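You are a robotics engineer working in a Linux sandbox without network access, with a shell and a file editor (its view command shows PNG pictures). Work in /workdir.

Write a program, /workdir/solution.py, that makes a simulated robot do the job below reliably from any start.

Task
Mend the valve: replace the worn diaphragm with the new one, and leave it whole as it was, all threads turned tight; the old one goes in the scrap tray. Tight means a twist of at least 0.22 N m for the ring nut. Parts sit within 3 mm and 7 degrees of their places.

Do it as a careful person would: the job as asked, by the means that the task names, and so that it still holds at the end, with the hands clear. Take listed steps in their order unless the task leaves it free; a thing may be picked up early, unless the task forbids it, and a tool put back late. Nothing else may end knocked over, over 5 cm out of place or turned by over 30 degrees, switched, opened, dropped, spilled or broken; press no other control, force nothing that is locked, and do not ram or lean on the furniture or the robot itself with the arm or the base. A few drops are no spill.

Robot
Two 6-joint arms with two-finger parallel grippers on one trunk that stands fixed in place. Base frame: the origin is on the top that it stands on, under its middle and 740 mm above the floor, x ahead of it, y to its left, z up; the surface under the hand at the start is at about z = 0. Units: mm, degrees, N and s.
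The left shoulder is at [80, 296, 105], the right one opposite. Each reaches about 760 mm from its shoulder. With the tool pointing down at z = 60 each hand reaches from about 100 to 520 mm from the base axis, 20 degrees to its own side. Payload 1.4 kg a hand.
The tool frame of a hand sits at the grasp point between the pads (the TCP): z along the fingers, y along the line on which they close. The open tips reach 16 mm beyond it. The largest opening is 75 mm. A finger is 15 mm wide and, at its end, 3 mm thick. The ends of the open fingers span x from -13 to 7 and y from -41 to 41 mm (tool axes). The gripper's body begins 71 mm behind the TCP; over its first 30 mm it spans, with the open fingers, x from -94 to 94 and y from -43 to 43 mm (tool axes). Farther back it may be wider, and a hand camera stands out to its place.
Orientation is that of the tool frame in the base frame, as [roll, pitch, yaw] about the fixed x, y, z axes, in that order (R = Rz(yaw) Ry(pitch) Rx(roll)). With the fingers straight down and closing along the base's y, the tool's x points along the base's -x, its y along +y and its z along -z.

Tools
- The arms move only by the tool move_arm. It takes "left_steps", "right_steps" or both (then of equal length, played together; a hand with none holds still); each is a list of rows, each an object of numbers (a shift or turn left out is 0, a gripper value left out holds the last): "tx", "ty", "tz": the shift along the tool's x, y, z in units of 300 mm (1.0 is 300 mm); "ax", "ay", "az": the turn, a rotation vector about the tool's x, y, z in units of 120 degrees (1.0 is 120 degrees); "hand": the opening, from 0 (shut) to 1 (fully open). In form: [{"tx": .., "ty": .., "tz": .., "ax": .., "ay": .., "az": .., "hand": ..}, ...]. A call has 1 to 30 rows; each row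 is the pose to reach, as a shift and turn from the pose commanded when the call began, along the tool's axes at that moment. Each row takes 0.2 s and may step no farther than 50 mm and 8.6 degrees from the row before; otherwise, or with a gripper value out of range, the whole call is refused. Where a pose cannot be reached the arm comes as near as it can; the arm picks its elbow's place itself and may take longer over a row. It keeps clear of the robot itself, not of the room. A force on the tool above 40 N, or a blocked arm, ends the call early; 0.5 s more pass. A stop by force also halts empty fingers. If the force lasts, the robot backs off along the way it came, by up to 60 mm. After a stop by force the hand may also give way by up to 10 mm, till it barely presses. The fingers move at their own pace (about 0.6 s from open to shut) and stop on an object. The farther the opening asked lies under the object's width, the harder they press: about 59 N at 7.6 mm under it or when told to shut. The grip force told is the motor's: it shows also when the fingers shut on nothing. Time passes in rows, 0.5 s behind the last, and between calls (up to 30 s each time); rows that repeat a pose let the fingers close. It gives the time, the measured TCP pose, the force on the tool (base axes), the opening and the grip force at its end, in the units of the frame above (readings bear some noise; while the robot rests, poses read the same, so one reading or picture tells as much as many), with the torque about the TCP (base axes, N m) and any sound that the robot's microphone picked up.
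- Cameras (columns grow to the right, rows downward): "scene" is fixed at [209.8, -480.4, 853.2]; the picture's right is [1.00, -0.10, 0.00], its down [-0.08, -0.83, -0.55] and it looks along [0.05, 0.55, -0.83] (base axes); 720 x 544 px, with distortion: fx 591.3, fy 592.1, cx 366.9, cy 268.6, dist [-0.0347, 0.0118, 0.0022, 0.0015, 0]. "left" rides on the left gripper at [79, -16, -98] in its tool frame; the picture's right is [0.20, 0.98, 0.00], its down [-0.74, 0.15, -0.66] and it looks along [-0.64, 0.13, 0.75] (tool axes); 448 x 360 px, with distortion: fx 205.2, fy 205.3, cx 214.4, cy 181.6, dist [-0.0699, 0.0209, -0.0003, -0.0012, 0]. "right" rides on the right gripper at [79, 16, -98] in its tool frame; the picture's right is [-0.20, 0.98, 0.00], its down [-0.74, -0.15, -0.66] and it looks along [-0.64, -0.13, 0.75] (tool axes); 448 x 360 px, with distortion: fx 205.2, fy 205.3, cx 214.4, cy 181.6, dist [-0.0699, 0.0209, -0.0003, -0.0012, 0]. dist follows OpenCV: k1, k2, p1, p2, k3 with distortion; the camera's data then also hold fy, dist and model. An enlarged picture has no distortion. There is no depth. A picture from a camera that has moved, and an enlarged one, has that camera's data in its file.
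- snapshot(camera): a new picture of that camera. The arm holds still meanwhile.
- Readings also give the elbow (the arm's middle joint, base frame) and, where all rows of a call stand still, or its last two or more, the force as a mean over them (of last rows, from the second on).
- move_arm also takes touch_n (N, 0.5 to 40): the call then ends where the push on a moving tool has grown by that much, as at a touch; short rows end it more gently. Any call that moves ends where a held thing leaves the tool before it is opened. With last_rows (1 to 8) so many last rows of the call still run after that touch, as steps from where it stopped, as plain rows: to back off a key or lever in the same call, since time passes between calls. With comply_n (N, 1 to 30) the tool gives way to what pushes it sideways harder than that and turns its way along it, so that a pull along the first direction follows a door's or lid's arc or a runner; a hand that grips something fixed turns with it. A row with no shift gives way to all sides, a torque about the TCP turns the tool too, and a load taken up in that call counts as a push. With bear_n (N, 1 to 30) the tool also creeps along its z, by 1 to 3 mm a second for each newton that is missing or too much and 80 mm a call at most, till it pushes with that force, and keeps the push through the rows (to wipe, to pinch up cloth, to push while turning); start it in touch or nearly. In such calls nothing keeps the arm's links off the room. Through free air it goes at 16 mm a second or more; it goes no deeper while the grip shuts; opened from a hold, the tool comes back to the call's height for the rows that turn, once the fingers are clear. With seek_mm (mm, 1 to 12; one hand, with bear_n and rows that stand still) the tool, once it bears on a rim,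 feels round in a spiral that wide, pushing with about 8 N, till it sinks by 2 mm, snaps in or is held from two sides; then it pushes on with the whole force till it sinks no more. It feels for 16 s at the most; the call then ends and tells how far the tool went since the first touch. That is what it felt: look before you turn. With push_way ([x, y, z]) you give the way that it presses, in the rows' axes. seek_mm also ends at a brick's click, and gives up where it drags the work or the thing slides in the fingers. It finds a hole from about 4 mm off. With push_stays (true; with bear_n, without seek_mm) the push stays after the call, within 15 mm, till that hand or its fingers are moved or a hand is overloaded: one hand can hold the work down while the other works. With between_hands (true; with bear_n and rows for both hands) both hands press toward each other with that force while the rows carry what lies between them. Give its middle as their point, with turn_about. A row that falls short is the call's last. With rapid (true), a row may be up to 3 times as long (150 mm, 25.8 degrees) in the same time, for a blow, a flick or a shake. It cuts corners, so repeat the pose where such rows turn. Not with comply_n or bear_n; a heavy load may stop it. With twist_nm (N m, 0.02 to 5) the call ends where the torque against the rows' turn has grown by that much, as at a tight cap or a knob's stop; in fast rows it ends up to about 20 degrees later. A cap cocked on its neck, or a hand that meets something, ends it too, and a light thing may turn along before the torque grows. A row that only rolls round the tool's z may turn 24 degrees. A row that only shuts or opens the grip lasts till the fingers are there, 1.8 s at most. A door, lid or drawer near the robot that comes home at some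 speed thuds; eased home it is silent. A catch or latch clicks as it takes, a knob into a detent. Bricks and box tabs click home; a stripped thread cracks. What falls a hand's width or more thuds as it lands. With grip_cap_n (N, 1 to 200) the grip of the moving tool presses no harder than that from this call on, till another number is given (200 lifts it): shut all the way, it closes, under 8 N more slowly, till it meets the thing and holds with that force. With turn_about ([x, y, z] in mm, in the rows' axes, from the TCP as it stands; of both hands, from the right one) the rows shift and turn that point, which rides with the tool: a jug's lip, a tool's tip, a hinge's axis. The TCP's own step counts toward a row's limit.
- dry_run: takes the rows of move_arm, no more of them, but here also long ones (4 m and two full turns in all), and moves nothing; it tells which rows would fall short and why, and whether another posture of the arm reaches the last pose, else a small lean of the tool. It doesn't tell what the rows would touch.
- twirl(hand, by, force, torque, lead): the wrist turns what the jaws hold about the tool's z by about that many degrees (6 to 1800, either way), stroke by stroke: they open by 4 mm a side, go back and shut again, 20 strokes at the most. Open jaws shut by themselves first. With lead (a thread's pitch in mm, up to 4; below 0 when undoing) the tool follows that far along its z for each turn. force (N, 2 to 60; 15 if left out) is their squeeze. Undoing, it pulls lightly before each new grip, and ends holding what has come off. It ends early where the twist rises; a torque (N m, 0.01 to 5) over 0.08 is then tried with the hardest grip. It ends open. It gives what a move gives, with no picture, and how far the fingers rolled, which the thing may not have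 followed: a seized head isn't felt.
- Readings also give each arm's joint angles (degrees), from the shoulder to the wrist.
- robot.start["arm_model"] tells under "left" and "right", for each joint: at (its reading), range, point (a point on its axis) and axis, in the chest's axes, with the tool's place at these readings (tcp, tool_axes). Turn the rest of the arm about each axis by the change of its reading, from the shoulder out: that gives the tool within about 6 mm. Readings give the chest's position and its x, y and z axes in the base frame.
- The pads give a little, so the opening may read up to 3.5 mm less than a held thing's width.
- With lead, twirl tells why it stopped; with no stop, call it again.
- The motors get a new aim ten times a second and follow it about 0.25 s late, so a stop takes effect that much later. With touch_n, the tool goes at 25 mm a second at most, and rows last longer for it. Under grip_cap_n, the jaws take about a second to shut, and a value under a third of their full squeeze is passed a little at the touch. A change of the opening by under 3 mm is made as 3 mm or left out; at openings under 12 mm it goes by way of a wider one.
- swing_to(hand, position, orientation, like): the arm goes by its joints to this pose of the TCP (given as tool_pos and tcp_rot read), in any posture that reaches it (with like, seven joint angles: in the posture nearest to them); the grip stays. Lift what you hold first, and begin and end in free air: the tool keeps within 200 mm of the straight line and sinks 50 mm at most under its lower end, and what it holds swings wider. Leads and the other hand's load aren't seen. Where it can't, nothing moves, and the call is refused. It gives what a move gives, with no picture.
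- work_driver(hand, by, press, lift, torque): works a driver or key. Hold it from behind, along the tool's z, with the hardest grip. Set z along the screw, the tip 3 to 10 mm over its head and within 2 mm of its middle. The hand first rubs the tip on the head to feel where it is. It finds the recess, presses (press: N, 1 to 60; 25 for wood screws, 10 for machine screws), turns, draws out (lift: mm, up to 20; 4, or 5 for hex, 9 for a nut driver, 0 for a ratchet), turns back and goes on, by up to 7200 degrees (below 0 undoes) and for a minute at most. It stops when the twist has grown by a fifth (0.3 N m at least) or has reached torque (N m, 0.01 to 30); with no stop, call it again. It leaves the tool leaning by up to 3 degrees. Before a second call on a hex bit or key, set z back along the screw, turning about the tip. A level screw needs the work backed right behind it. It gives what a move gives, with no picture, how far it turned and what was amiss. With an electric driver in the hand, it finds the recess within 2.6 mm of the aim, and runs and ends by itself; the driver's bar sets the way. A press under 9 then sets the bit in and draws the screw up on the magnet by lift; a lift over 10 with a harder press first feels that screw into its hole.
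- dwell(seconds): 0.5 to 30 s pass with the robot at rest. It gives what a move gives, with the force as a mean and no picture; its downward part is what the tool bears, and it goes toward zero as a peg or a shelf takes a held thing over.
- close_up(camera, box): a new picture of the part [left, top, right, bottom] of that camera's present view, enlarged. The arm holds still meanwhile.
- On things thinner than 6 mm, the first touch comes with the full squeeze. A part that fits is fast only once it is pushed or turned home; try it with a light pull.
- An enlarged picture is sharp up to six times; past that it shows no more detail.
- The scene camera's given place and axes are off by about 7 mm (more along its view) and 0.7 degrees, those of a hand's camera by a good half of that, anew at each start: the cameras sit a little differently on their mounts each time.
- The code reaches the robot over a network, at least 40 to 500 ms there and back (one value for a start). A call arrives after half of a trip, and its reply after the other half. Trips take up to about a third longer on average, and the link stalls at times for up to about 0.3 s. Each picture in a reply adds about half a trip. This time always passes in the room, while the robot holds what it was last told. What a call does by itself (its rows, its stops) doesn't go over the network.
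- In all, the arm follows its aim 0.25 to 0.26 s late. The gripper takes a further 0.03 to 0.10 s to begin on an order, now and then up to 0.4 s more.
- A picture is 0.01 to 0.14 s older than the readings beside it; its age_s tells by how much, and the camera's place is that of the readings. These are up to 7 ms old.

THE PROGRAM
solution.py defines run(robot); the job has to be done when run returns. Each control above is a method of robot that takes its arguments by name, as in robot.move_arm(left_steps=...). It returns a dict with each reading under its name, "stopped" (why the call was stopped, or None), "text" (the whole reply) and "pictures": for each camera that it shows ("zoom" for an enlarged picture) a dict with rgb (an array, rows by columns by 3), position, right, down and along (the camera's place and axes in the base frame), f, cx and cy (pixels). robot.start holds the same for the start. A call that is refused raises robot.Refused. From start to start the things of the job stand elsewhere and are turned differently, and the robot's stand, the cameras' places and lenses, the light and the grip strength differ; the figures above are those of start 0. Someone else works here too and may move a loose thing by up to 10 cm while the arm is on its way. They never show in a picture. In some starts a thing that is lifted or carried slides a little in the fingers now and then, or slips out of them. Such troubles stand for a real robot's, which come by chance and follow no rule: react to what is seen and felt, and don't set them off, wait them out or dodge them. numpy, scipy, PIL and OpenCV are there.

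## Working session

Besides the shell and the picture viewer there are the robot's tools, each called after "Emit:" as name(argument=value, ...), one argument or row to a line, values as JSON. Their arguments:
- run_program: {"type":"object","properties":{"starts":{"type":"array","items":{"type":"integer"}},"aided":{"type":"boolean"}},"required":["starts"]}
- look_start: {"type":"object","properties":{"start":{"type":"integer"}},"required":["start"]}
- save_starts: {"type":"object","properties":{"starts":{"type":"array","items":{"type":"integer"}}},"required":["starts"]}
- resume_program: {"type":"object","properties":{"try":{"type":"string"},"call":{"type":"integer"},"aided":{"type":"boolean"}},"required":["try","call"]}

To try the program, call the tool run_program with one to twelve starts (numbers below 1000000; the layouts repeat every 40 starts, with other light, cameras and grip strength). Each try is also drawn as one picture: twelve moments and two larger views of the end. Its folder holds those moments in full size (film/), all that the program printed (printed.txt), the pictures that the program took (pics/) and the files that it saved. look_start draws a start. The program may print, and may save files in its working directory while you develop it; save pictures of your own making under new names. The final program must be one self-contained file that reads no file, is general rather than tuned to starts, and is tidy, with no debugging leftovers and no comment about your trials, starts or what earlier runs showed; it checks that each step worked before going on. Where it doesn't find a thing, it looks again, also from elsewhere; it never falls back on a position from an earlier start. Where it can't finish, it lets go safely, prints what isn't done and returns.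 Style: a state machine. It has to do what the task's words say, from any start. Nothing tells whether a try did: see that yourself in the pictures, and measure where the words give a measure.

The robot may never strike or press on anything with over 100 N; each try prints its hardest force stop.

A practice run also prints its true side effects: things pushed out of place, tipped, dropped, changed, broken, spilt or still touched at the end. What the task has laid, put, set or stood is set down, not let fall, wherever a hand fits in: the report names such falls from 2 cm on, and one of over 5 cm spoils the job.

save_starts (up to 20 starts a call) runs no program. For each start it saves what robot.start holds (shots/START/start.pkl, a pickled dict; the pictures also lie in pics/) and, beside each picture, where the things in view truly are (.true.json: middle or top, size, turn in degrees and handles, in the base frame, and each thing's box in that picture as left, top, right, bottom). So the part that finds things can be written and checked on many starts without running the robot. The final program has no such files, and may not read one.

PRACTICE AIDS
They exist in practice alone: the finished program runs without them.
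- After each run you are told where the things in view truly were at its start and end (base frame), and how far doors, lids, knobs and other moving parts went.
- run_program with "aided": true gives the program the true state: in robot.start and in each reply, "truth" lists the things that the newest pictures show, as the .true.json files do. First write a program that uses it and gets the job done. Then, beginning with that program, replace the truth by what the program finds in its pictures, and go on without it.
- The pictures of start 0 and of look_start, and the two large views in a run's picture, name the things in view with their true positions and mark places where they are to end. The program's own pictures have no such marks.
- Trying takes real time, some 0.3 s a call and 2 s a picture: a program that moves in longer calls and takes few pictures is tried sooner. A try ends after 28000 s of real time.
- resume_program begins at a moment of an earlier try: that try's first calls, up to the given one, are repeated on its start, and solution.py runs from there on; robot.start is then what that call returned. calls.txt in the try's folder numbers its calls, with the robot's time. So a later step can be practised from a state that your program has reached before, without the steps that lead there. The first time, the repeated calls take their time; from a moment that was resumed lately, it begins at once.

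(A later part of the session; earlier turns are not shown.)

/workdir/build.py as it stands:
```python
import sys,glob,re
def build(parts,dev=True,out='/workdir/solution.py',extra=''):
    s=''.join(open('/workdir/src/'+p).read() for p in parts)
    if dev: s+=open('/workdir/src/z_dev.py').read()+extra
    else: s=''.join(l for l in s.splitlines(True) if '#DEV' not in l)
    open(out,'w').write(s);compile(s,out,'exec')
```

Emit:
run_program(
  starts=[501,541,581,621,661,701,741,781,821,861,901,941],
  aided=true,
)

```text
start 501: the program ran to its end; ended at 85 s after 119 calls; force stops 0; side effects: dv new is still touched; picture: runs/086_start501/film.png
truly, at the start (base frame, mm): new diaphragm middle [147.0, -239.0, 13.0], turned 122.0 degrees; air cylinder middle [210.0, -100.0, 107.0], turned -90.0 degrees; ring nut middle [210.0, -100.0, 72.0], turned -90.0 degrees; scrap tray top [270.0, -430.0, 4.0], turned -90.0 degrees; scrap tray middle [270.0, -430.0, 16.0], turned -90.0 degrees; leaflet middle [499.0, -102.0, 133.0], turned -107.0 degrees
truly, at the end (base frame, mm): new diaphragm middle [145.0, -239.0, 41.0], turned 122.0 degrees; air cylinder middle [210.0, -100.0, 107.0], turned -90.0 degrees; ring nut middle [210.0, -100.0, 72.0], turned -90.0 degrees; scrap tray top [270.0, -430.0, 4.0], turned -90.0 degrees; scrap tray middle [270.0, -430.0, 16.0], turned -90.0 degrees; leaflet middle [499.0, -102.0, 133.0], turned -107.0 degrees
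FETCHED 119

start 541: the program ran to its end; ended at 117 s after 135 calls; force stops 0; side effects: dv new is still touched; picture: runs/086_start541/film.png
truly, at the start (base frame, mm): new diaphragm middle [147.0, -239.0, 13.0], turned 122.0 degrees; air cylinder middle [210.0, -100.0, 107.0], turned -90.0 degrees; ring nut middle [210.0, -100.0, 72.0], turned -90.0 degrees; scrap tray top [270.0, -430.0, 4.0], turned -90.0 degrees; scrap tray middle [270.0, -430.0, 16.0], turned -90.0 degrees; leaflet middle [499.0, -102.0, 133.0], turned -107.0 degrees
truly, at the end (base frame, mm): new diaphragm middle [157.0, -246.0, 39.0], turned 122.0 degrees; air cylinder middle [210.0, -100.0, 107.0], turned -90.0 degrees; ring nut middle [210.0, -100.0, 72.0], turned -90.0 degrees; scrap tray top [270.0, -430.0, 4.0], turned -90.0 degrees; scrap tray middle [270.0, -430.0, 16.0], turned -90.0 degrees; leaflet middle [499.0, -102.0, 133.0], turned -107.0 degrees
#86 Trouble: the right arm was stopped: its hold is lost
FETCHED 135

start 581: the program ran to its end; ended at 101 s after 85 calls; force stops 0; side effects: dv new is still touched; picture: runs/086_start581/film.png
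truly, at the start (base frame, mm): new diaphragm middle [147.0, -239.0, 13.0], turned 122.0 degrees; air cylinder middle [210.0, -100.0, 107.0], turned -90.0 degrees; ring nut middle [210.0, -100.0, 72.0], turned -90.0 degrees; scrap tray top [270.0, -430.0, 4.0], turned -90.0 degrees; scrap tray middle [270.0, -430.0, 16.0], turned -90.0 degrees; leaflet middle [499.0, -102.0, 133.0], turned -107.0 degrees
truly, at the end (base frame, mm): new diaphragm middle [146.0, -241.0, 40.0], turned 122.0 degrees; air cylinder middle [210.0, -100.0, 107.0], turned -90.0 degrees; ring nut middle [210.0, -100.0, 72.0], turned -90.0 degrees; scrap tray top [270.0, -430.0, 4.0], turned -90.0 degrees; scrap tray middle [270.0, -430.0, 16.0], turned -90.0 degrees; leaflet middle [499.0, -102.0, 133.0], turned -107.0 degrees
FETCHED 85

start 621: the program ran to its end; ended at 98 s after 83 calls; force stops 0; side effects: dv new is still touched; picture: runs/086_start621/film.png
truly, at the start (base frame, mm): new diaphragm middle [147.0, -239.0, 13.0], turned 122.0 degrees; air cylinder middle [210.0, -100.0, 107.0], turned -90.0 degrees; ring nut middle [210.0, -100.0, 72.0], turned -90.0 degrees; scrap tray top [270.0, -430.0, 4.0], turned -90.0 degrees; scrap tray middle [270.0, -430.0, 16.0], turned -90.0 degrees; leaflet middle [499.0, -102.0, 133.0], turned -107.0 degrees
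truly, at the end (base frame, mm): new diaphragm middle [148.0, -240.0, 41.0], turned 122.0 degrees; air cylinder middle [210.0, -100.0, 107.0], turned -90.0 degrees; ring nut middle [210.0, -100.0, 72.0], turned -90.0 degrees; scrap tray middle [270.0, -430.0, 16.0], turned -90.0 degrees; leaflet middle [499.0, -102.0, 133.0], turned -107.0 degrees
FETCHED 83

start 661: the program ran to its end; ended at 114 s after 282 calls; force stops 0; side effects: none; picture: runs/086_start661/film.png
truly, at the start (base frame, mm): new diaphragm middle [147.0, -239.0, 13.0], turned 122.0 degrees; air cylinder middle [210.0, -100.0, 107.0], turned -90.0 degrees; ring nut middle [210.0, -100.0, 72.0], turned -90.0 degrees; scrap tray top [270.0, -430.0, 4.0], turned -90.0 degrees; scrap tray middle [270.0, -430.0, 16.0], turned -90.0 degrees; leaflet middle [499.0, -102.0, 133.0], turned -107.0 degrees
truly, at the end (base frame, mm): new diaphragm middle [147.0, -239.0, 13.0], turned 122.0 degrees; air cylinder middle [210.0, -100.0, 107.0], turned -90.0 degrees; ring nut middle [210.0, -100.0, 72.0], turned -90.0 degrees; scrap tray top [270.0, -430.0, 4.0], turned -90.0 degrees; scrap tray middle [270.0, -430.0, 16.0], turned -90.0 degrees
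#85 Trouble: the new diaphragm cannot be reached
#132 Trouble: the new diaphragm cannot be reached
#179 Trouble: the new diaphragm cannot be reached
#226 Trouble: the new diaphragm cannot be reached
#273 Trouble: the new diaphragm cannot be reached
#282 Not done: ring nut undone; air cylinder taken off; piston and spring taken out; worn diaphragm in the scrap tr

start 701: the program ran to its end; ended at 81 s after 91 calls; force stops 0; side effects: dv new is still touched; picture: runs/086_start701/film.png
truly, at the start (base frame, mm): new diaphragm middle [147.0, -239.0, 13.0], turned 122.0 degrees; air cylinder middle [210.0, -100.0, 107.0], turned -90.0 degrees; ring nut middle [210.0, -100.0, 72.0], turned -90.0 degrees; scrap tray top [270.0, -430.0, 4.0], turned -90.0 degrees; scrap tray middle [270.0, -430.0, 16.0], turned -90.0 degrees; leaflet middle [499.0, -102.0, 133.0], turned -107.0 degrees
truly, at the end (base frame, mm): new diaphragm middle [146.0, -241.0, 40.0], turned 122.0 degrees; air cylinder middle [210.0, -100.0, 107.0], turned -90.0 degrees; scrap tray middle [270.0, -430.0, 16.0], turned -90.0 degrees; leaflet middle [499.0, -102.0, 133.0], turned -107.0 degrees
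FETCHED 91

start 741: the program ran to its end; ended at 73 s after 109 calls; force stops 0; side effects: dv new is still touched; picture: runs/086_start741/film.png
truly, at the start (base frame, mm): new diaphragm middle [147.0, -239.0, 13.0], turned 122.0 degrees; air cylinder middle [210.0, -100.0, 107.0], turned -90.0 degrees; ring nut middle [210.0, -100.0, 72.0], turned -90.0 degrees; scrap tray top [270.0, -430.0, 4.0], turned -90.0 degrees; scrap tray middle [270.0, -430.0, 16.0], turned -90.0 degrees; leaflet middle [499.0, -102.0, 133.0], turned -107.0 degrees
truly, at the end (base frame, mm): new diaphragm middle [145.0, -238.0, 40.0], turned 122.0 degrees; air cylinder middle [210.0, -100.0, 107.0], turned -90.0 degrees; ring nut middle [210.0, -100.0, 72.0], turned -90.0 degrees; scrap tray top [270.0, -430.0, 4.0], turned -90.0 degrees; scrap tray middle [270.0, -430.0, 16.0], turned -90.0 degrees; leaflet middle [499.0, -102.0, 133.0], turned -107.0 degrees
FETCHED 109

start 781: the program ran to its end; ended at 93 s after 90 calls; force stops 0; side effects: dv new is still touched; picture: runs/086_start781/film.png
truly, at the start (base frame, mm): new diaphragm middle [147.0, -239.0, 13.0], turned 122.0 degrees; air cylinder middle [210.0, -100.0, 107.0], turned -90.0 degrees; ring nut middle [210.0, -100.0, 72.0], turned -90.0 degrees; scrap tray top [270.0, -430.0, 4.0], turned -90.0 degrees; scrap tray middle [270.0, -430.0, 16.0], turned -90.0 degrees; leaflet middle [499.0, -102.0, 133.0], turned -107.0 degrees
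truly, at the end (base frame, mm): new diaphragm middle [146.0, -242.0, 40.0], turned 122.0 degrees; air cylinder middle [210.0, -100.0, 107.0], turned -90.0 degrees; ring nut middle [210.0, -100.0, 72.0], turned -90.0 degrees; scrap tray top [270.0, -430.0, 4.0], turned -90.0 degrees; scrap tray middle [270.0, -430.0, 16.0], turned -90.0 degrees; leaflet middle [499.0, -102.0, 133.0], turned -107.0 degrees
FETCHED 90

start 821: the program ran to its end; ended at 86 s after 157 calls; force stops 0; side effects: dv new is still touched; picture: runs/086_start821/film.png
truly, at the start (base frame, mm): new diaphragm middle [147.0, -239.0, 13.0], turned 122.0 degrees; air cylinder middle [210.0, -100.0, 107.0], turned -90.0 degrees; ring nut middle [210.0, -100.0, 72.0], turned -90.0 degrees; scrap tray top [270.0, -430.0, 4.0], turned -90.0 degrees; scrap tray middle [270.0, -430.0, 16.0], turned -90.0 degrees; leaflet middle [499.0, -102.0, 133.0], turned -107.0 degrees
truly, at the end (base frame, mm): new diaphragm middle [145.0, -240.0, 40.0], turned 122.0 degrees; air cylinder middle [210.0, -100.0, 107.0], turned -90.0 degrees; ring nut middle [210.0, -100.0, 72.0], turned -90.0 degrees; scrap tray top [270.0, -430.0, 4.0], turned -90.0 degrees; scrap tray middle [270.0, -430.0, 16.0], turned -90.0 degrees; leaflet middle [499.0, -102.0, 133.0], turned -107.0 degrees
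FETCHED 157

start 861: the program ran to its end; ended at 510 s after 399 calls; force stops 0; side effects: none; picture: runs/086_start861/film.png
truly, at the start (base frame, mm): new diaphragm middle [147.0, -239.0, 13.0], turned 122.0 degrees; air cylinder middle [210.0, -100.0, 107.0], turned -90.0 degrees; ring nut middle [210.0, -100.0, 72.0], turned -90.0 degrees; scrap tray top [270.0, -430.0, 4.0], turned -90.0 degrees; scrap tray middle [270.0, -430.0, 16.0], turned -90.0 degrees; leaflet middle [499.0, -102.0, 133.0], turned -107.0 degrees
truly, at the end (base frame, mm): air cylinder middle [210.0, -100.0, 107.0], turned -90.0 degrees; ring nut middle [210.0, -100.0, 72.0], turned -90.0 degrees; scrap tray top [270.0, -430.0, 4.0], turned -90.0 degrees; scrap tray middle [270.0, -430.0, 16.0], turned -90.0 degrees
#72 Trouble: the new diaphragm is not found
#150 Trouble: the new diaphragm is not found
#233 Trouble: the new diaphragm is not found
#312 Trouble: the new diaphragm is not found
#390 Trouble: the new diaphragm is not found
#399 Not done: things found; ring nut undone; air cylinder taken off; piston and spring taken out; worn diaphragm i

start 901: the program ran to its end; ended at 76 s after 86 calls; force stops 0; side effects: dv new is still touched; picture: runs/086_start901/film.png
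truly, at the start (base frame, mm): new diaphragm middle [147.0, -239.0, 13.0], turned 122.0 degrees; air cylinder middle [210.0, -100.0, 107.0], turned -90.0 degrees; ring nut middle [210.0, -100.0, 72.0], turned -90.0 degrees; scrap tray top [270.0, -430.0, 4.0], turned -90.0 degrees; scrap tray middle [270.0, -430.0, 16.0], turned -90.0 degrees; leaflet middle [499.0, -102.0, 133.0], turned -107.0 degrees
truly, at the end (base frame, mm): new diaphragm middle [146.0, -241.0, 40.0], turned 122.0 degrees; air cylinder middle [210.0, -100.0, 107.0], turned -90.0 degrees; ring nut middle [210.0, -100.0, 72.0], turned -90.0 degrees; scrap tray top [270.0, -430.0, 4.0], turned -90.0 degrees; scrap tray middle [270.0, -430.0, 16.0], turned -90.0 degrees; leaflet middle [499.0, -102.0, 133.0], turned -107.0 degrees
FETCHED 86

start 941: the program ran to its end; ended at 89 s after 85 calls; force stops 0; side effects: dv new is still touched; picture: runs/086_start941/film.png
truly, at the start (base frame, mm): new diaphragm middle [147.0, -239.0, 13.0], turned 122.0 degrees; air cylinder middle [210.0, -100.0, 107.0], turned -90.0 degrees; ring nut middle [210.0, -100.0, 72.0], turned -90.0 degrees; scrap tray top [270.0, -430.0, 4.0], turned -90.0 degrees; scrap tray middle [270.0, -430.0, 16.0], turned -90.0 degrees; leaflet middle [499.0, -102.0, 133.0], turned -107.0 degrees
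truly, at the end (base frame, mm): new diaphragm middle [145.0, -242.0, 41.0], turned 122.0 degrees; air cylinder middle [210.0, -100.0, 107.0], turned -90.0 degrees; ring nut middle [210.0, -100.0, 72.0], turned -90.0 degrees; scrap tray top [270.0, -430.0, 4.0], turned -90.0 degrees; scrap tray middle [270.0, -430.0, 16.0], turned -90.0 degrees; leaflet middle [499.0, -102.0, 133.0], turned -107.0 degrees
FETCHED 85
```

```bash
cd /workdir; grep -v "fit [0-9]" runs/086_start861/log.txt | cut -c1-170 | grep -E "spot|calib|STATE|Trouble" | head -32; echo; grep -v "fit [0-9]" runs/086_start661/log.txt | cut -c1-200 | awk '/STATE UNDO/{f=1} f' | head -14; echo;  grep -v "fit [0-9]" runs/086_start541/log.txt | cut -c1-200 | awk '/STATE UNDO/{f=1} f' | head -24; ls runs/086_start861/pics | head -30
```

```text
=== STATE SURVEY call 0 real -0 error [('left', array([0., 0., 0., 0., 0., 0.])), ('right', array([0., 0., 0., 0., 0., 0.]))]
     note calibrate [0.93 0.93 0.52 0.54 0.55] [-0.56 -4.86  0.96 -0.    0.   -0.  ]
     note calibrate [0.98 0.98 0.97 0.98 0.62] [ 5.88  1.7   1.17 -0.08  0.04  0.07]
     spot scene valve [211. -88.  -0.] -> (array([214.3, -86. ,   1.6]), 0.6, 0) score 0.64
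     spot left valve [206. -67.  -0.] -> (array([212.8, -88.4,  -5.2]), 2.1, 2) score 0.92
     spot right valve [ 205. -107.   -0.] -> (array([ 210.9, -100.9,   -0.4]), 0.4, 1) score 0.85
     spot right new diaphragm [ 238. -142.   -0.] -> (array([ 234.2, -145.6,   -0.2]), 0.0, 0) score 0.23
     spot right new diaphragm [21.  2. -0.] -> (array([29.4, 11.7,  0.5]), 0.0, 0) score 0.14
     spot right new diaphragm [189. -74.  -0.] -> (array([188. , -58.1,   0.7]), 0.0, 0) score 0.14
     spot right scrap tray [ 263. -431.    0.] -> (array([ 274.3, -433.6,   -0.8]), 0.8, 92) score 0.92
     spot right new diaphragm [ 238. -144.   -0.] -> (array([ 230.3, -144.4,   -0.2]), 0.0, 0) score 0.14
     spot right new diaphragm [ 663. -419.   -0.] -> (array([ 683.2, -414.8,    2.8]), 0.1, 0) score 0.21
     spot left new diaphragm [707. 247.  -0.] -> (array([711.1, 253.3,   0.7]), 0.1, 0) score 0.20
     spot left new diaphragm [  49. -198.   -0.] -> (array([  55.9, -208.6,    1.1]), 0.1, 0) score 0.21
     spot left new diaphragm [ 6. 22. -0.] -> (array([ 7.2, 35.4, -0.6]), 0.0, 0) score 0.18
     spot left new diaphragm [277. 564.  -0.] -> (array([273. , 570. ,   0.2]), 0.2, 0) score 0.19
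     spot left new diaphragm [676. 143.  -0.] -> (array([694.3, 143.5,   2.6]), 0.1, 0) score 0.16
     spot left new diaphragm [254. 551.  -0.] -> (array([253.2, 568.4,   1.3]), 0.0, 0) score 0.19
     spot left new diaphragm [-22. 561.  -0.] -> (array([-28.2, 559. ,   0.2]), 0.1, 0) score 0.19
     spot scene new diaphragm [ 341. -528.    0.] -> (array([ 341.1, -528.4,    0. ]), 0.0, 0) score 0.00
     spot scene new diaphragm [  57. -369.    0.] -> (array([  45.3, -370.1,   -0.2]), 0.2, 0) score 0.19
     spot scene new diaphragm [ 289. -470.    0.] -> (array([ 288.8, -470.1,    0. ]), 0.0, 0) score 0.00
     spot right new diaphragm [ 239. -141.   -0.] -> (array([ 234.3, -145.6,   -0.3]), 0.1, 0) score 0.24
     spot right new diaphragm [ 52. 208.  -0.] -> (array([ 36.9, 211.2,   0.6]), 0.3, 0) score 0.21
     spot right new diaphragm [189. -73.  -0.] -> (array([178.5, -65.6,   0.1]), 0.2, 0) score 0.17
     spot right new diaphragm [ 237. -143.    0.] -> (array([ 230.6, -134.2,    0.2]), 0.0, 0) score 0.23
     spot right new diaphragm [ 660. -419.   -0.] -> (array([ 681.5, -406. ,    3. ]), 0.2, 0) score 0.26
     spot left new diaphragm [  67. -205.   -0.] -> (array([  55.1, -209.9,    0.7]), 0.2, 0) score 0.21
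     spot left new diaphragm [ 232. -125.   -0.] -> (array([ 232.3, -125.2,   -0. ]), 0.0, 0) score 0.00
     spot left new diaphragm [242. -37.  -0.] -> (array([239.4, -23.8,  -1.2]), 0.1, 0) score 0.16
     spot left new diaphragm [276. 567.  -0.] -> (array([256.8, 570.1,  -0.2]), 0.1, 0) score 0.20
     spot left new diaphragm [250. 552.   0.] -> (array([251.5, 568.3,   1.3]), 0.1, 0) score 0.17

=== STATE UNDO_NUT call 43 real 87 error [('right', array([ 0. , -0. ,  0.3,  0.1,  0.2,  0. ])), ('left', array([-0. , -0. ,  0.4,  1.4, -0.9,  0. ]))]
   things [('valve body', array([211., -99.,   0.]), 2), ('scrap tray', array([ 274., -433.,   -1.]), 91), ('new diaphragm', array([ 137., -243.,   -2.]), 0)]
Trouble: the new diaphragm cannot be reached
#87 [65] r open<free_hand<free_hands n1 : at [ 181.  -445.2  189.7] lag [ 1.  -0.3  0.3  0.2  0.   0.2] F [0.6, 0.2, 1.2] M [0.01, 0.05, -0.03] w 74.9 g 0.0  
#88 [66] r shift<free_hand<free_hands n1 : at [ 181.  -445.2  189.7] lag [ 1.  -0.3  0.3  0.2  0.   0.2] F [1.1, 0.2, 0.6] M [0.0, 0.06, -0.04] w 74.9 g 0.0  
#89 [67] l open<free_hand<free_hands n1 : at [182.9 443.4 189.8] lag [-0.9  2.1  0.2 -0.1 -0.1 -0.3] F [0.4, -0.9, -0.7] M [0.06, 0.0, -0.04] w 74.9 g 0.1  
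#90 [68] l shift<free_hand<free_hands n1 : at [182.9 443.4 189.8] lag [-0.9  2.1  0.2 -0.1 -0.1 -0.3] F [0.4, -0.3, -0.1] M [0.05, 0.02, 0.04] w 74.9 g 0.0  
=== STATE UNDO_NUT call 90 real 112 error [('right', array([ 0. , -0. ,  0.3,  0.1,  0.2,  0. ])), ('left', array([-0. , -0. ,  0.4,  1.4, -0.9,  0. ]))]
   things [('valve body', array([211., -99.,   0.]), 2), ('scrap tray', array([ 274., -433.,   -1.]), 91), ('new diaphragm', array([ 137., -243.,   -2.]), 0)]
Trouble: the new diaphragm cannot be reached
#134 [76] r open<free_hand<free_hands n1 : at [ 180.9 -445.4  189.5] lag [ 1.1 -0.1  0.5  0.2  0.   0.2] F [1.2, 0.8, 0.3] M [0.01, 0.03, -0.05] w 74.9 g 0.1  
#135 [77] r shift<free_hand<free_hands n1 : at [ 180.9 -445.4  189.5] lag [ 1.1 -0.1  0.5  0.2  0.   0.2] F [0.9, 0.4, 0.7] M [0.03, 0.03, -0.04] w 74.9 g 0.1  
#136 [78] l open<free_hand<free_hands n1 : at [182.8 443.5 189.9] lag [-0.8  2.   0.1 -0.2 -0.1 -0.3] F [1.2, -1.1, -0.6] M [0.02, -0.02, 0.04] w 74.9 g 0.1  
#137 [78] l shift<free_hand<free_hands n1 : at [182.8 443.5 189.9] lag [-0.8  2.   0.1 -0.2 -0.1 -0.3] F [0.6, -0.6, -0.7] M [0.02, 0.01, 0.03] w 74.9 g 0.1  

=== STATE UNDO_NUT call 36 real 79 error [('right', array([ 0. , -0. , -0.1,  0.2,  0.4, -0. ])), ('left', array([-0. , -0. , -0.2,  1.7, -0.6,  0. ]))]
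   things [('valve body', array([ 211., -100.,    0.]), 1), ('scrap tray', array([ 273., -433.,   -2.]), 91), ('new diaphragm', array([ 161., -227.,    1.]), 0)]
#38 [64] r go<cross<travel n24 : at [ 232.9 -260.1  104.1] lag [-2.8  1.2 -1.7  0.2  0.3  0.7] F [1.1, 0.2, 0.4] M [-0.01, -0.02, -0.06] w 30.3 g 0.0  
#39 [66] r go<cross<travel n7 : at [ 166.  -228.    78.9] lag [-3.3 -1.6 -1.9 -0.1  0.5  0.6] F [1.3, -0.9, 2.0] M [0.02, -0.03, -0.08] w 30.3 g 0.1  
#40 [67] r go<cross<travel n1 : at [ 162.3 -230.6   68.9] lag [ 0.4  1.  -1.4  0.4 -0.1  0.4] F [2.9, -0.9, 2.5] M [-0.05, 0.05, -0.02] w 30.3 g 0.1  
#78 [77] r go<cross<travel n6 : at [ 146.5 -241.    98.4] lag [ 2.2  0.5  3.  -0.3 -0.3 -0.1] F [-0.4, -1.8, -2.6] M [0.12, 0.01, 0.04] w 30.3 g 0.1  
#79 [78] r go<cross<travel n2 : at [ 147.8 -239.3   68.8] lag [ 0.9 -1.2 -2.  -0.7 -0.1  0.1] F [-0.5, 1.4, 2.4] M [-0.02, 0.09, -0.05] w 30.3 g 0.1  
#82 [80] r go<pick<fetch n6 {'touch_n': 15}: at [ 146.8 -240.6   42.5] lag [ 1.6 -2.1 -1.6 -0.7 -0.2  0.1] F [-1.6, 0.8, 2.5] M [-0.05, 0.08, -0.04] w 30.3 g 0.0  
#84 [82] r shift<pick<fetch n3 {'touch_n': 15}: at [ 148.2 -243.    28.5] lag [ 2.  -1.8 -1.1 -0.7 -0.1  0.4] F [-0.6, 1.4, 1.7] M [-0.03, 0.07, -0.02] w 30.3 g 0.1  
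        TRUTH new diaphragm ([147.0, -239.0, 13.0], 1) 122.0
#85 [84] r grip<pick<fetch n1 {'grip_cap_n': 25}: at [ 148.3 -244.3   27.8] lag [ 1.9 -0.5 -0.4 -0.2 -0.4  0.3] F [-0.6, 2.9, 1.7] M [0.07, 0.04, -0.08] w 13.3 g 23.1  
        TRUTH new diaphragm ([146.0, -240.0, 40.0], 1) 122.0
#86 [86] r shift<pick<fetch n4 : at [ 147.6 -245.6   55.4] lag [ 2.6  0.8  4.   0.2 -0.6  0.3] F [-0.1, -1.2, -2.9] M [0.1, -0.02, -0.06] w 13.7 g 0.2  
Trouble: the right arm was stopped: its hold is lost
        TRUTH new diaphragm ([159.0, -246.0, 13.0], 0) 122.0
#88 [87] r open<free_hand<free_hands n1 : at [ 147.5 -245.3   55.5] lag [ 1.7  0.2  2.4  0.2 -0.6  0.3] F [-0.7, 0.8, -2.5] M [0.04, 0.0, -0.04] w 27.4 g 0.1  
#89 [89] r shift<free_hand<free_hands n10 : at [ 148.6 -245.3  126.9] lag [ 0.6  0.2 45.5  0.2 -0.6  0.2] F [-0.1, -1.3, -1.9] M [0.05, -0.02, 0.01] w 27.4 g 0.0  ['right hand out of reach, approached
#90 [90] l open<free_hand<free_hands n1 : at [181.  444.7 189.8] lag [ 1.1  1.   0.2 -0.2  0.2 -0.3] F [0.7, 0.6, -1.2] M [0.05, 0.0, 0.04] w 75.1 g 0.1  
#91 [91] l shift<free_hand<free_hands n1 : at [181.  444.7 189.8] lag [ 1.1  1.   0.2 -0.2  0.2 -0.3] F [0.7, 0.2, 0.0] M [0.03, 0.01, 0.02] w 75.1 g 0.0  
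=== STATE UNDO_NUT call 91 real 134 error [('right', array([ 0. , -0. , -0.1,  0.2,  0.4, -0. ])), ('left', array([-0. , -0. , -0.2,  1.7, -0.6,  0. ]))]
   things [('valve body', array([ 211., -100.,    0.]), 1), ('scrap tray', array([ 273., -433.,   -2.]), 91)]
     spot scene new diaphragm [ 172. -251.   -0.] -> (array([ 168.2, -243.4,   13.3]), 0.8, 0) score 0.99
#95 [98] r go<cross<travel n24 : at [ 169.1 -237.    94. ] lag [-2.7 -3.8 -2.8 -0.7  0.3 -0.6] F [-0.1, -0.1, -1.1] M [0.1, -0.04, 0.12] w 30.3 g 0.1  
#96 [99] r go<cross<travel n1 : at [ 165.  -239.8   81.4] lag [ 1.4 -1.  -2.1 -0.4 -0.2 -0.3] F [0.6, 3.0, 2.3] M [-0.01, 0.09, 0.02] w 30.3 g 0.1  
000_left.json
000_left.png
000_right.json
000_right.png
000_scene.json
000_scene.png
004_zoom.json
004_zoom.png
005_zoom.json
005_zoom.png
006_scene.json
006_scene.png
007_zoom.json
007_zoom.png
011_left.json
011_left.png
012_zoom.json
012_zoom.png
018_right.json
018_right.png
019_zoom.json
019_zoom.png
021_right.json
021_right.png
022_zoom.json
022_zoom.png
023_zoom.json
023_zoom.png
024_zoom.json
024_zoom.png
```

```bash
cd /workdir; cat src/b_vision.py
```

```text
# --------------------------------------------------------------------------------- vision

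# Mean and spread of log(red / green), log(blue / green) and log brightness, balanced on the mat.
COLOURS = {
    "mat": ((-0.29, -0.225, -0.2), (0.06, 0.045, 0.5)),
    "dark": ((-0.02, -0.07, -0.95), (0.07, 0.06, 0.55)),
    "black": ((-0.02, -0.15, -1.5), (0.15, 0.25, 0.55)),
    "steel": ((-0.04, -0.07, 0.1), (0.09, 0.06, 0.5)),
    "white": ((0.02, -0.08, 0.4), (0.05, 0.04, 0.45)),
    "red": ((1.0, -0.22, -0.6), (0.3, 0.18, 0.6)),
    "blue": ((-0.5, 0.45, -0.55), (0.28, 0.18, 0.6)),
    "brown": ((0.33, -0.44, -0.55), (0.09, 0.18, 0.5)),
    "brass": ((0.1, -1.1, -0.3), (0.16, 0.32, 0.55)),
}
COLOUR_INDEX = {name: index for index, name in enumerate(COLOURS)}
MEANS, SPREADS = np.array(list(COLOURS.values()), np.float32).swapaxes(0, 1)

# Points on a shape's visible outline, with the colours expected inside and outside of it.
Outline = namedtuple("Outline", "points pixels normals inside outside")


def intrinsics(shot):
    return np.array([[shot["f"], 0, shot["cx"]], [0, shot.get("fy", shot["f"]), shot["cy"]], [0, 0, 1.0]])


def camera_pose(shot):
    axes = np.array([shot["right"], shot["down"], shot["along"]]).T
    return pose(shot["position"], Rotation.from_matrix(axes).as_rotvec(degrees=True))


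def white_balance(shot):
    """The colour that grey has in this camera, judged by the green mat."""
    rgb = shot["rgb"][::3, ::3].reshape(-1, 3) + 1.0
    green = (rgb[:, 1] > 1.15 * rgb[:, 0]) & (rgb[:, 1] > 1.1 * rgb[:, 2]) & (rgb[:, 1] > 30)
    return np.median(rgb[green] if green.any() else rgb, axis=0) / (0.73, 1, 0.79)


def likeness(traits, colour):
    """From 0 to 1, how well pixels suit the colours with these indices."""
    excess = (((traits - MEANS[colour]) / SPREADS[colour]) ** 2).sum(axis=-1) - 2
    return (1 + np.maximum(excess, 0) / 6) ** -3


class Picture:
    """A picture without distortion, taken from a known pose."""

    def __init__(self, shot, place, grey):
        self.matrix, self.place = intrinsics(shot), place
        rgb = shot["rgb"]
        if "dist" in shot:
            rgb = cv2.undistort(rgb, self.matrix, np.array(shot["dist"], float))
        self.raw, self.grey = rgb, grey  #DEV
        self.rgb = cv2.GaussianBlur(rgb.astype(np.float32), (0, 0), 0.8)
        logs = np.log((self.rgb + 2) / grey.astype(np.float32))
        self.traits = np.dstack([logs[..., 0] - logs[..., 1], logs[..., 2] - logs[..., 1],
                                 np.log(np.exp(logs).mean(axis=-1) / 0.84)])

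    def project(self, points):
        seen = apply(inverse(self.place), points) @ self.matrix.T
        return seen[..., :2] / np.maximum(seen[..., 2:], 1e-3)

    def rays(self, pixels):
        rays = np.c_[pixels, np.ones(len(pixels))] @ np.linalg.inv(self.matrix).T @ self.place[:3, :3].T
        return rays / np.linalg.norm(rays, axis=1, keepdims=True)

    def scale(self, point):
        """Pixels to the millimetre at this point."""
        return self.matrix[0, 0] / max(apply(inverse(self.place), point)[2], 1)

    def within(self, pixels, border=0):
        return ((pixels >= border) & (pixels < np.array(self.rgb.shape[1::-1]) - 1 - border)).all(axis=-1)

    def share(self, colour, pixels):
        """How well these pixels suit the colours with these indices; 0 outside the picture."""
        shown = self.within(pixels)
        column, row = np.moveaxis(np.where(shown[..., None], pixels, 0).round().astype(int), -1, 0)
        return likeness(self.traits[row, column], colour) * shown

    def shows_mat(self, points):
        """For each point whether the bare mat is seen in its direction."""
        return self.share(COLOUR_INDEX["mat"], self.project(points)) > 0.35


def first_hits(picture, shape, pixels):
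    """For each pixel the solid that it shows, or -1, and the distance to it."""
    origin, rays = picture.place[:3, 3], picture.rays(pixels)
    distances = []
    for piece in shape:
        slope = rays @ piece.planes[:, :3].T
        cut = -(piece.planes[:, :3] @ origin + piece.planes[:, 3]) / np.where(abs(slope) < 1e-9, 1e-9, slope)
        near = np.where(slope < 0, cut, -np.inf).max(axis=1)
        far = np.where(slope >= 0, cut, np.inf).min(axis=1)
        distances.append(np.where((near < far) & (near > 0), near, np.inf))
    nearest = np.min(distances, axis=0)
    return np.where(np.isfinite(nearest), np.argmin(distances, axis=0), -1), nearest


def outline(picture, shape, others=(), spacing=4):
    """The shape's outline as the picture should show it among the other solids."""
    samples = [np.empty((0, 6))]
    for index, piece in enumerate(shape):
        if not piece.traced or apply(inverse(picture.place), piece.corners)[:, 2].min() < 5:
            continue
        pixels = picture.project(piece.corners)
        start = cv2.convexHull(pixels.astype(np.float32), returnPoints=False)[:, 0]
        end = np.roll(start, -1)
        edges = pixels[end] - pixels[start]
        sizes = np.linalg.norm(edges, axis=1)
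        marks = np.r_[0, np.cumsum(sizes)]
        along = np.arange(spacing / 2, min(marks[-1], 5000), spacing)
        edge = np.searchsorted(marks, along) - 1
        part = ((along - marks[edge]) / sizes[edge])[:, None]
        points = piece.corners[start[edge]] * (1 - part) + piece.corners[end[edge]] * part
        normals = edges[edge, ::-1] * (1, -1) / sizes[edge, None]
        normals *= np.sign(((picture.project(points) - pixels.mean(axis=0)) * normals).sum(axis=1))[:, None]
        samples.append(np.c_[points, normals, np.full(len(edge), index)])
    samples = np.vstack(samples)
    samples = samples[picture.within(picture.project(samples[:, :3]), 4)]
    points, normals, owner = samples[:, :3], samples[:, 3:5], samples[:, 5]
    pixels, solids = picture.project(points), list(shape) + list(others)
    colours = np.array([COLOUR_INDEX[s.colour] for s in solids] + [COLOUR_INDEX["mat"]])
    inner, _ = first_hits(picture, solids, pixels - 1.5 * normals)
    outer, behind = first_hits(picture, solids, pixels + 2.5 * normals)
    distance = np.linalg.norm(points - picture.place[:3, 3], axis=1)
    shown = (inner == owner) & (behind > distance - 1.5) & (colours[inner] != colours[outer])
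    return Outline(points[shown], pixels[shown], normals[shown], colours[inner[shown]], colours[outer[shown]])


def profiles(layer, line, steps):
    """For each outline point the layer's values at these steps along its normal."""
    across = line.normals[:, None] * steps[:, None]
    spots = [(line.pixels + side * line.normals[:, ::-1] * (-1, 1))[:, None] + across for side in (-2, -1, 0, 1, 2)]
    return np.mean([cv2.remap(layer, spot.astype(np.float32), None, cv2.INTER_LINEAR, borderMode=cv2.BORDER_REPLICATE)
                    for spot in spots], axis=0)


def agreement(picture, shape, others):
    """The share of the shape's outline that lies right on an edge, whatever the colours there are."""
    line = outline(picture, shape, others)
    if len(line.points) < 30:
        return 0.0
    rgb = profiles(picture.rgb, line, np.arange(-7, 8))
    return float(np.mean(abs(np.linalg.norm(rgb[:, 2:] - rgb[:, :-2], axis=2).argmax(axis=1) - 6) <= 1))


def edge_offsets(picture, line, reach):
    """How far along its normal each outline point finds its edge, and how clear that edge is."""
    band = int(np.clip(reach / 2, 3, 8))
    steps = np.arange(-reach - 3 * band, reach + band + 1)
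    rows = np.arange(len(line.pixels))
    rgb, traits = profiles(picture.rgb, line, steps), profiles(picture.traits, line, steps)
    at = np.arange(3 * band, len(steps) - band)

    def bands(values):
        """Means just outside of each step, just inside of it, and deeper inside, where no gloss pales it."""
        sums = np.pad(np.cumsum(values, axis=1), ((0, 0), (1, 0))) / band
        return [sums[:, first + band] - sums[:, first] for first in (at + 1, at - band, at - 3 * band)]

    expected = MEANS[line.inside] - MEANS[line.outside]
    telling = expected / (SPREADS[line.inside] ** 2 + SPREADS[line.outside] ** 2)
    outer, inner, _ = bands(np.einsum("nsc,nc->ns", traits, telling) / (telling * expected).sum(axis=1)[:, None])
    own_outside, own_inside, own_deep = bands(likeness(traits, line.inside[:, None]))
    ground_outside, ground_inside, _ = bands(likeness(traits, line.outside[:, None]))
    clarity = np.sqrt(np.maximum(own_inside, 0.7 * own_deep)) * np.maximum.reduce([
        np.clip(2.5 * (inner - outer), 0, 1) * np.sqrt(ground_outside),
        0.6 * (own_inside - own_outside), 0.8 * (ground_outside - ground_inside)])
    slope = np.pad(np.linalg.norm(rgb[:, 2:] - rgb[:, :-2], axis=2), ((0, 0), (1, 1)))
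    best = (clarity * np.sqrt(slope[:, at] + 0.5) * np.exp(-0.5 * (steps[at] / (1.2 * reach)) ** 2)).argmax(axis=1)
    peak = at[best]
    for _ in range(2):
        climb = np.stack([slope[rows, peak + d] for d in (0, -1, 1)]).argmax(axis=0)
        peak = peak + climb.choose([0, -1, 1])
    before, top, after = (slope[rows, peak + d] for d in (-1, 0, 1))
    fraction = np.clip(0.5 * (before - after) / np.minimum(before - 2 * top + after, -1e-6), -0.5, 0.5)
    return steps[peak] + fraction, clarity[rows, best]


def best_slide(picture, line, axes, span):
    """How far to shift the outline along two axes to lay it best on the picture's colours."""
    slides = np.array(list(product(np.linspace(-span, span, 31), repeat=2)))
    pixels = picture.project(line.points + (slides @ axes)[:, None])
    depth = max(3, span / 15 * picture.scale(line.points.mean(axis=0))) * line.normals
    inner, outer = pixels - depth, pixels + depth
    score = picture.share(line.inside, inner) * (
        1 + picture.share(line.outside, outer) - picture.share(line.inside, outer))
    return slides[score.mean(axis=1).argmax()]


def locate(picture, shape, guess, spread, others=(), span=0):
    """Fit a shape to the picture: its pose, and the share of its outline that was found.

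    The spread tells how far the guess may be off, along and about its own axes.
    With a span, in mm, the shape is first sought that far around the guess.
    """
    middle = corners_of(shape).mean(axis=0)
    firmness = np.diag(1 / np.square(spread))
    scale = picture.scale(apply(guess, middle))

    def frame(step):
        return guess @ nudge(np.eye(4), step, middle)

    def motion(step, points):
        own = apply(inverse(frame(step)), points)
        return np.stack([picture.project(apply(frame(step + 1e-3 * axis), own)) - picture.project(points)
                         for axis in np.eye(6)], axis=-1) / 1e-3

    dev_keep(picture, shape, guess, spread, others, span)  #DEV
    step = np.zeros(6)
    line = outline(picture, placed(shape, guess), others, 6)
    if span and len(line.points):
        loosest = np.argsort(np.negative(spread[:3]), kind="stable")[:2]
        step[loosest] = best_slide(picture, line, guess[:3, loosest].T, span)
    for reach in (8, 6, 4, 3, 2, 1.2, 0.8, 0.6)[0 if span > 10 else 2 if span else 4:]:
        reach = int(np.clip(reach * scale, 3, 30))
        line = outline(picture, placed(shape, frame(step)), others)
        if len(line.points) < 30:
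            return guess, 0.0
        offsets, clarity = edge_offsets(picture, line, reach)
        slopes = np.einsum("ni,nij->nj", line.normals, motion(step, line.points))
        change = np.zeros(6)
        for round_ in range(12):
            misses, slack = offsets - slopes @ change, max(0.8, reach * 0.7 ** round_)
            weights = (clarity > 0.25) * clarity / (1 + (misses / slack) ** 2) ** 2 / (2 * max(1, slack)) ** 2
            change = np.linalg.solve(firmness + (slopes.T * weights) @ slopes,
                                     (slopes.T * weights) @ offsets - firmness @ step)
        step = step + change
    dev_fit(picture, line, offsets, clarity, misses, step, firmness + (slopes.T * weights) @ slopes)  #DEV
    found = float(np.mean((clarity > 0.25) & (abs(misses) < 1.5)))
    return frame(step), max(found, (found + agreement(picture, placed(shape, frame(step)), others)) / 2)


def patches(picture, shape, colour, others):
    """Where on the mat the shape may stand, by patches of its colour and size; the likeliest first."""
    corners = corners_of([s for s in shape if s.colour == colour])
    middle, origin = corners.mean(axis=0), picture.place[:3, 3]
    ground = lathe([(1.3 * abs(corners_of(shape)[:, :2]).max() + 10, z) for z in (0, 1)], "mat").corners
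    mask = ndimage.binary_closing(likeness(picture.traits, COLOUR_INDEX[colour]) > 0.35)
    count, _, stats, centres = cv2.connectedComponentsWithStats(mask.astype(np.uint8))
    found = []
    for index in range(1, count):
        area, ray = stats[index, cv2.CC_STAT_AREA], picture.rays(centres[[index]])[0]
        if area < 8 or ray[2] > -0.05:
            continue
        place = origin + ray * (middle[2] - origin[2]) / ray[2] - middle
        filled = area / cv2.contourArea(cv2.convexHull(picture.project(corners + place).astype(np.float32)))
        if not (0.15 < filled < 3 and place[0] > -50 and length(place) < 900):
            continue
        on_mat = sum(picture.share(COLOUR_INDEX[floor], picture.project(ground + place)).mean()
                     for floor in ("mat", "brass") if floor != colour)
        hit = first_hits(picture, others, centres[[index]])[0][0]
        if on_mat > 0.05 and (hit < 0 or others[hit].colour != colour):
            found.append((abs(np.log(filled)) - 2 * on_mat, index, place))
    return [place for _, _, place in sorted(found)]


class Camera:
    def __init__(self, robot, name):
        self.robot, self.name = robot, name
        self.lens = robot.start["pictures"][name]
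        self.grey = white_balance(self.lens)
        self.place = camera_pose(self.lens)

    def snapshot(self):
        shot = self.robot.snapshot(camera=self.name)["pictures"][self.name]
        return Picture(shot, self.place, self.grey)

    def close_up(self, points, margin):
        """An enlarged picture of the points and so many mm around them; None if they are out of view."""
        seen = apply(inverse(self.place), points)
        if seen[:, 2].min() < 10:
            return None
        pixels = cv2.projectPoints(seen, np.zeros(3), np.zeros(3), intrinsics(self.lens),
                                   np.array(self.lens["dist"], float))[0][:, 0]
        border = margin * self.lens["f"] / seen[:, 2].mean()
        low = np.maximum(pixels.min(axis=0) - border, 0)
        high = np.minimum(pixels.max(axis=0) + border, self.lens["rgb"].shape[1::-1])
        if (high - low).min() < 16:
            return None
        box = [int(round(edge)) for edge in (*low, *high)]
        return Picture(self.robot.close_up(camera=self.name, box=box)["pictures"]["zoom"], self.place, self.grey)
```

```bash
cd /workdir; ls runs/086_start861/pics/*.png | grep -v zoom | head -24 | xargs -n1 basename | tr '\n' ' '; python3 - <<'E'
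import cv2,glob,numpy as np
fs=[f for f in sorted(glob.glob('runs/086_start861/pics/*.png')) if 'zoom' not in f]
sc=[f for f in fs if 'scene' in f][1:3]
rt=[f for f in fs if 'right' in f][1:5]
a=np.hstack([cv2.imread(f) for f in sc])
b=np.hstack([cv2.resize(cv2.imread(f),(360,289)) for f in rt])
cv2.imwrite('view/a.png',np.vstack([a,b]))
E
```

```text
000_left.png 000_right.png 000_scene.png 006_scene.png 011_left.png 018_right.png 021_right.png 027_right.png 031_right.png 036_left.png 041_left.png 047_left.png 049_scene.png 055_right.png 060_right.png 064_right.png 068_left.png 073_left.png 079_left.png 081_scene.png 085_scene.png 092_scene.png 098_right.png 103_left.png 
```

View /workdir/view/a.png

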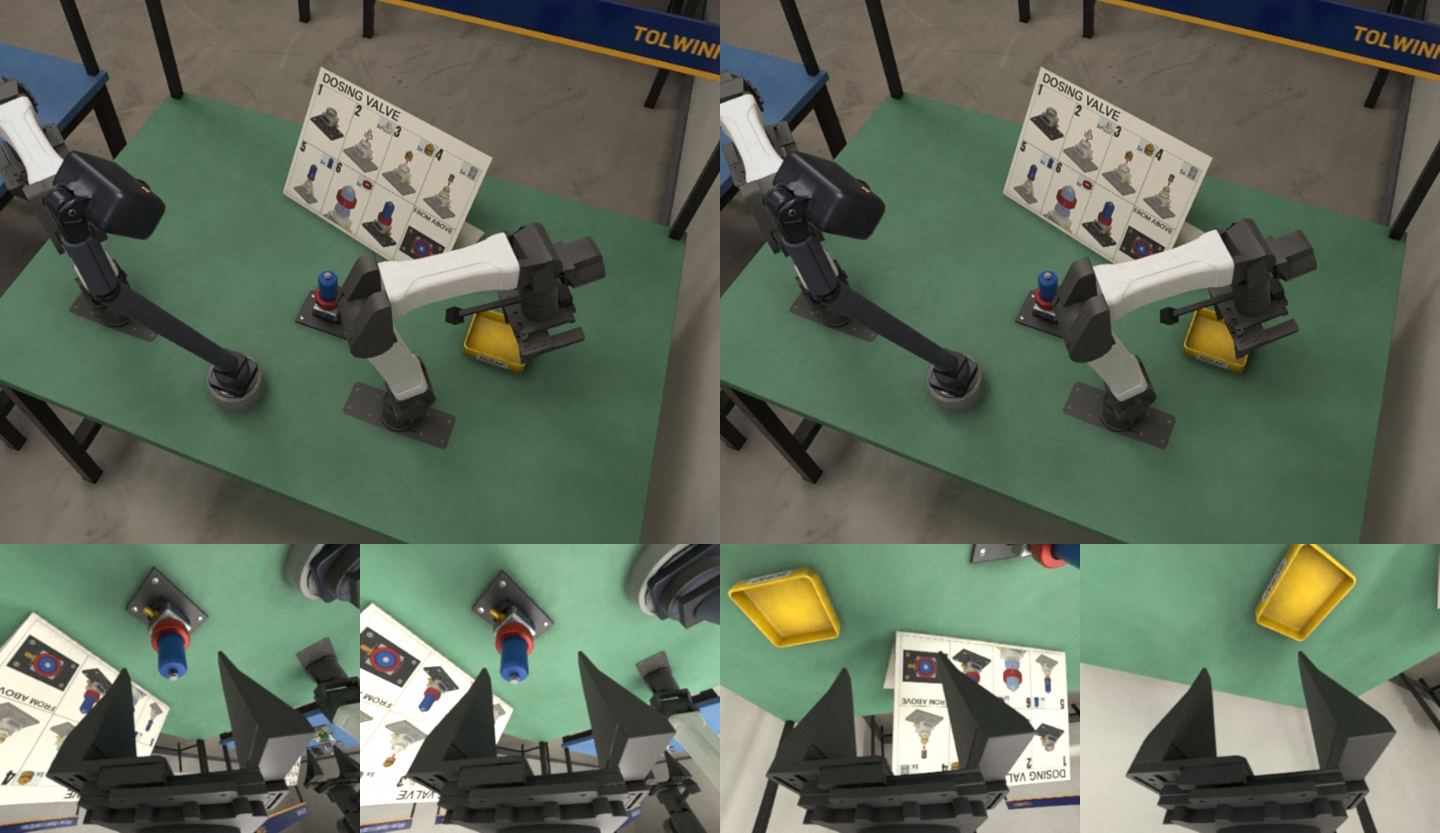

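```bash
cd /workdir && ls && wc -l src/* && cat mk.py && cat x_fetch.py
```

```text
__pycache__
bias.py
build.py
cal.py
col.py
col2.py
colstat.py
dims1.py
dims2.py
dims3.py
drop.py
ed1.py
ed2.py
ed3.py
ed4.py
ed5.py
ed6.py
exp1.py
exp2.py
exp3.py
exp4.py
exp5.py
exp6.py
final_v1.py
flank.py
flank2.py
flank3.py
fr.py
inl.py
kin.py
lay.py
lg.py
lib0.py
lib1.py
main.py
mk.py
montage.py
nutseq.py
nutyaw.py
nutz.py
off.py
off2.py
off3.py
off4.py
pics
pics.py
plansim.py
proof.py
reach4.py
reg.py
runs
scan.py
seatstat.py
shots
slips.py
snag.py
solution.py
spotstat.py
src
src_ctx10
src_ctx6
src_v0
src_v1
start0
sub.py
t1.py
t10.py
t11.py
t2.py
t3.py
t4.py
t5.py
t6.py
t7.py
t8.py
t9.py
t_back.py
t_tight.py
tl.py
unused.py
view
vis0.py
x_b.py
x_fetch.py
x_grip.py
x_lib.py
x_nocentre.py
  186 src/a_geometry.py
  282 src/b_vision.py
  237 src/c_arm.py
  313 src/d_bench.py
  582 src/e_job.py
  124 src/z_dev.py
 1724 total
"""mk.py [final] [stop=STATE] [resume=run/stateNNNN.pkl] [nodraw] [extra=file]"""
import sys,base64,re
from build import build
P=['a_geometry.py','b_vision.py','c_arm.py','d_bench.py','e_job.py']
extra=''
for a in sys.argv[1:]:
    k,_,v=a.partition('=')
    if k=='stop': extra+='\nDEV["stop"]=%r\n'%v
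    if k=='nodraw': extra+='\nDEV["draw"]=False\n'
    if k=='extra': extra+=open(v).read()
    if k=='resume': extra+='\nDEV["resume"]=%r\nDEV["from"]=%d\n'%(base64.b64encode(open(v,'rb').read()).decode(),int(re.search(r'state(\d+)',v)[1]))
build(P,dev='final' not in sys.argv,extra=extra)

def _step(self, _old=Job.step):
    b = self.bench
    if self.state is State.UNDO_NUT:
        b.take_stock()
        b.fetch(b.new, lambda arm, hold: b.fitting(arm, b.new, hold))
        print("FETCHED", DEV["call"])
        builtins.print("FETCHED", DEV["call"])
        self.state = State.WITHDRAW
    else:
        _old(self)
Job.step = _step
```

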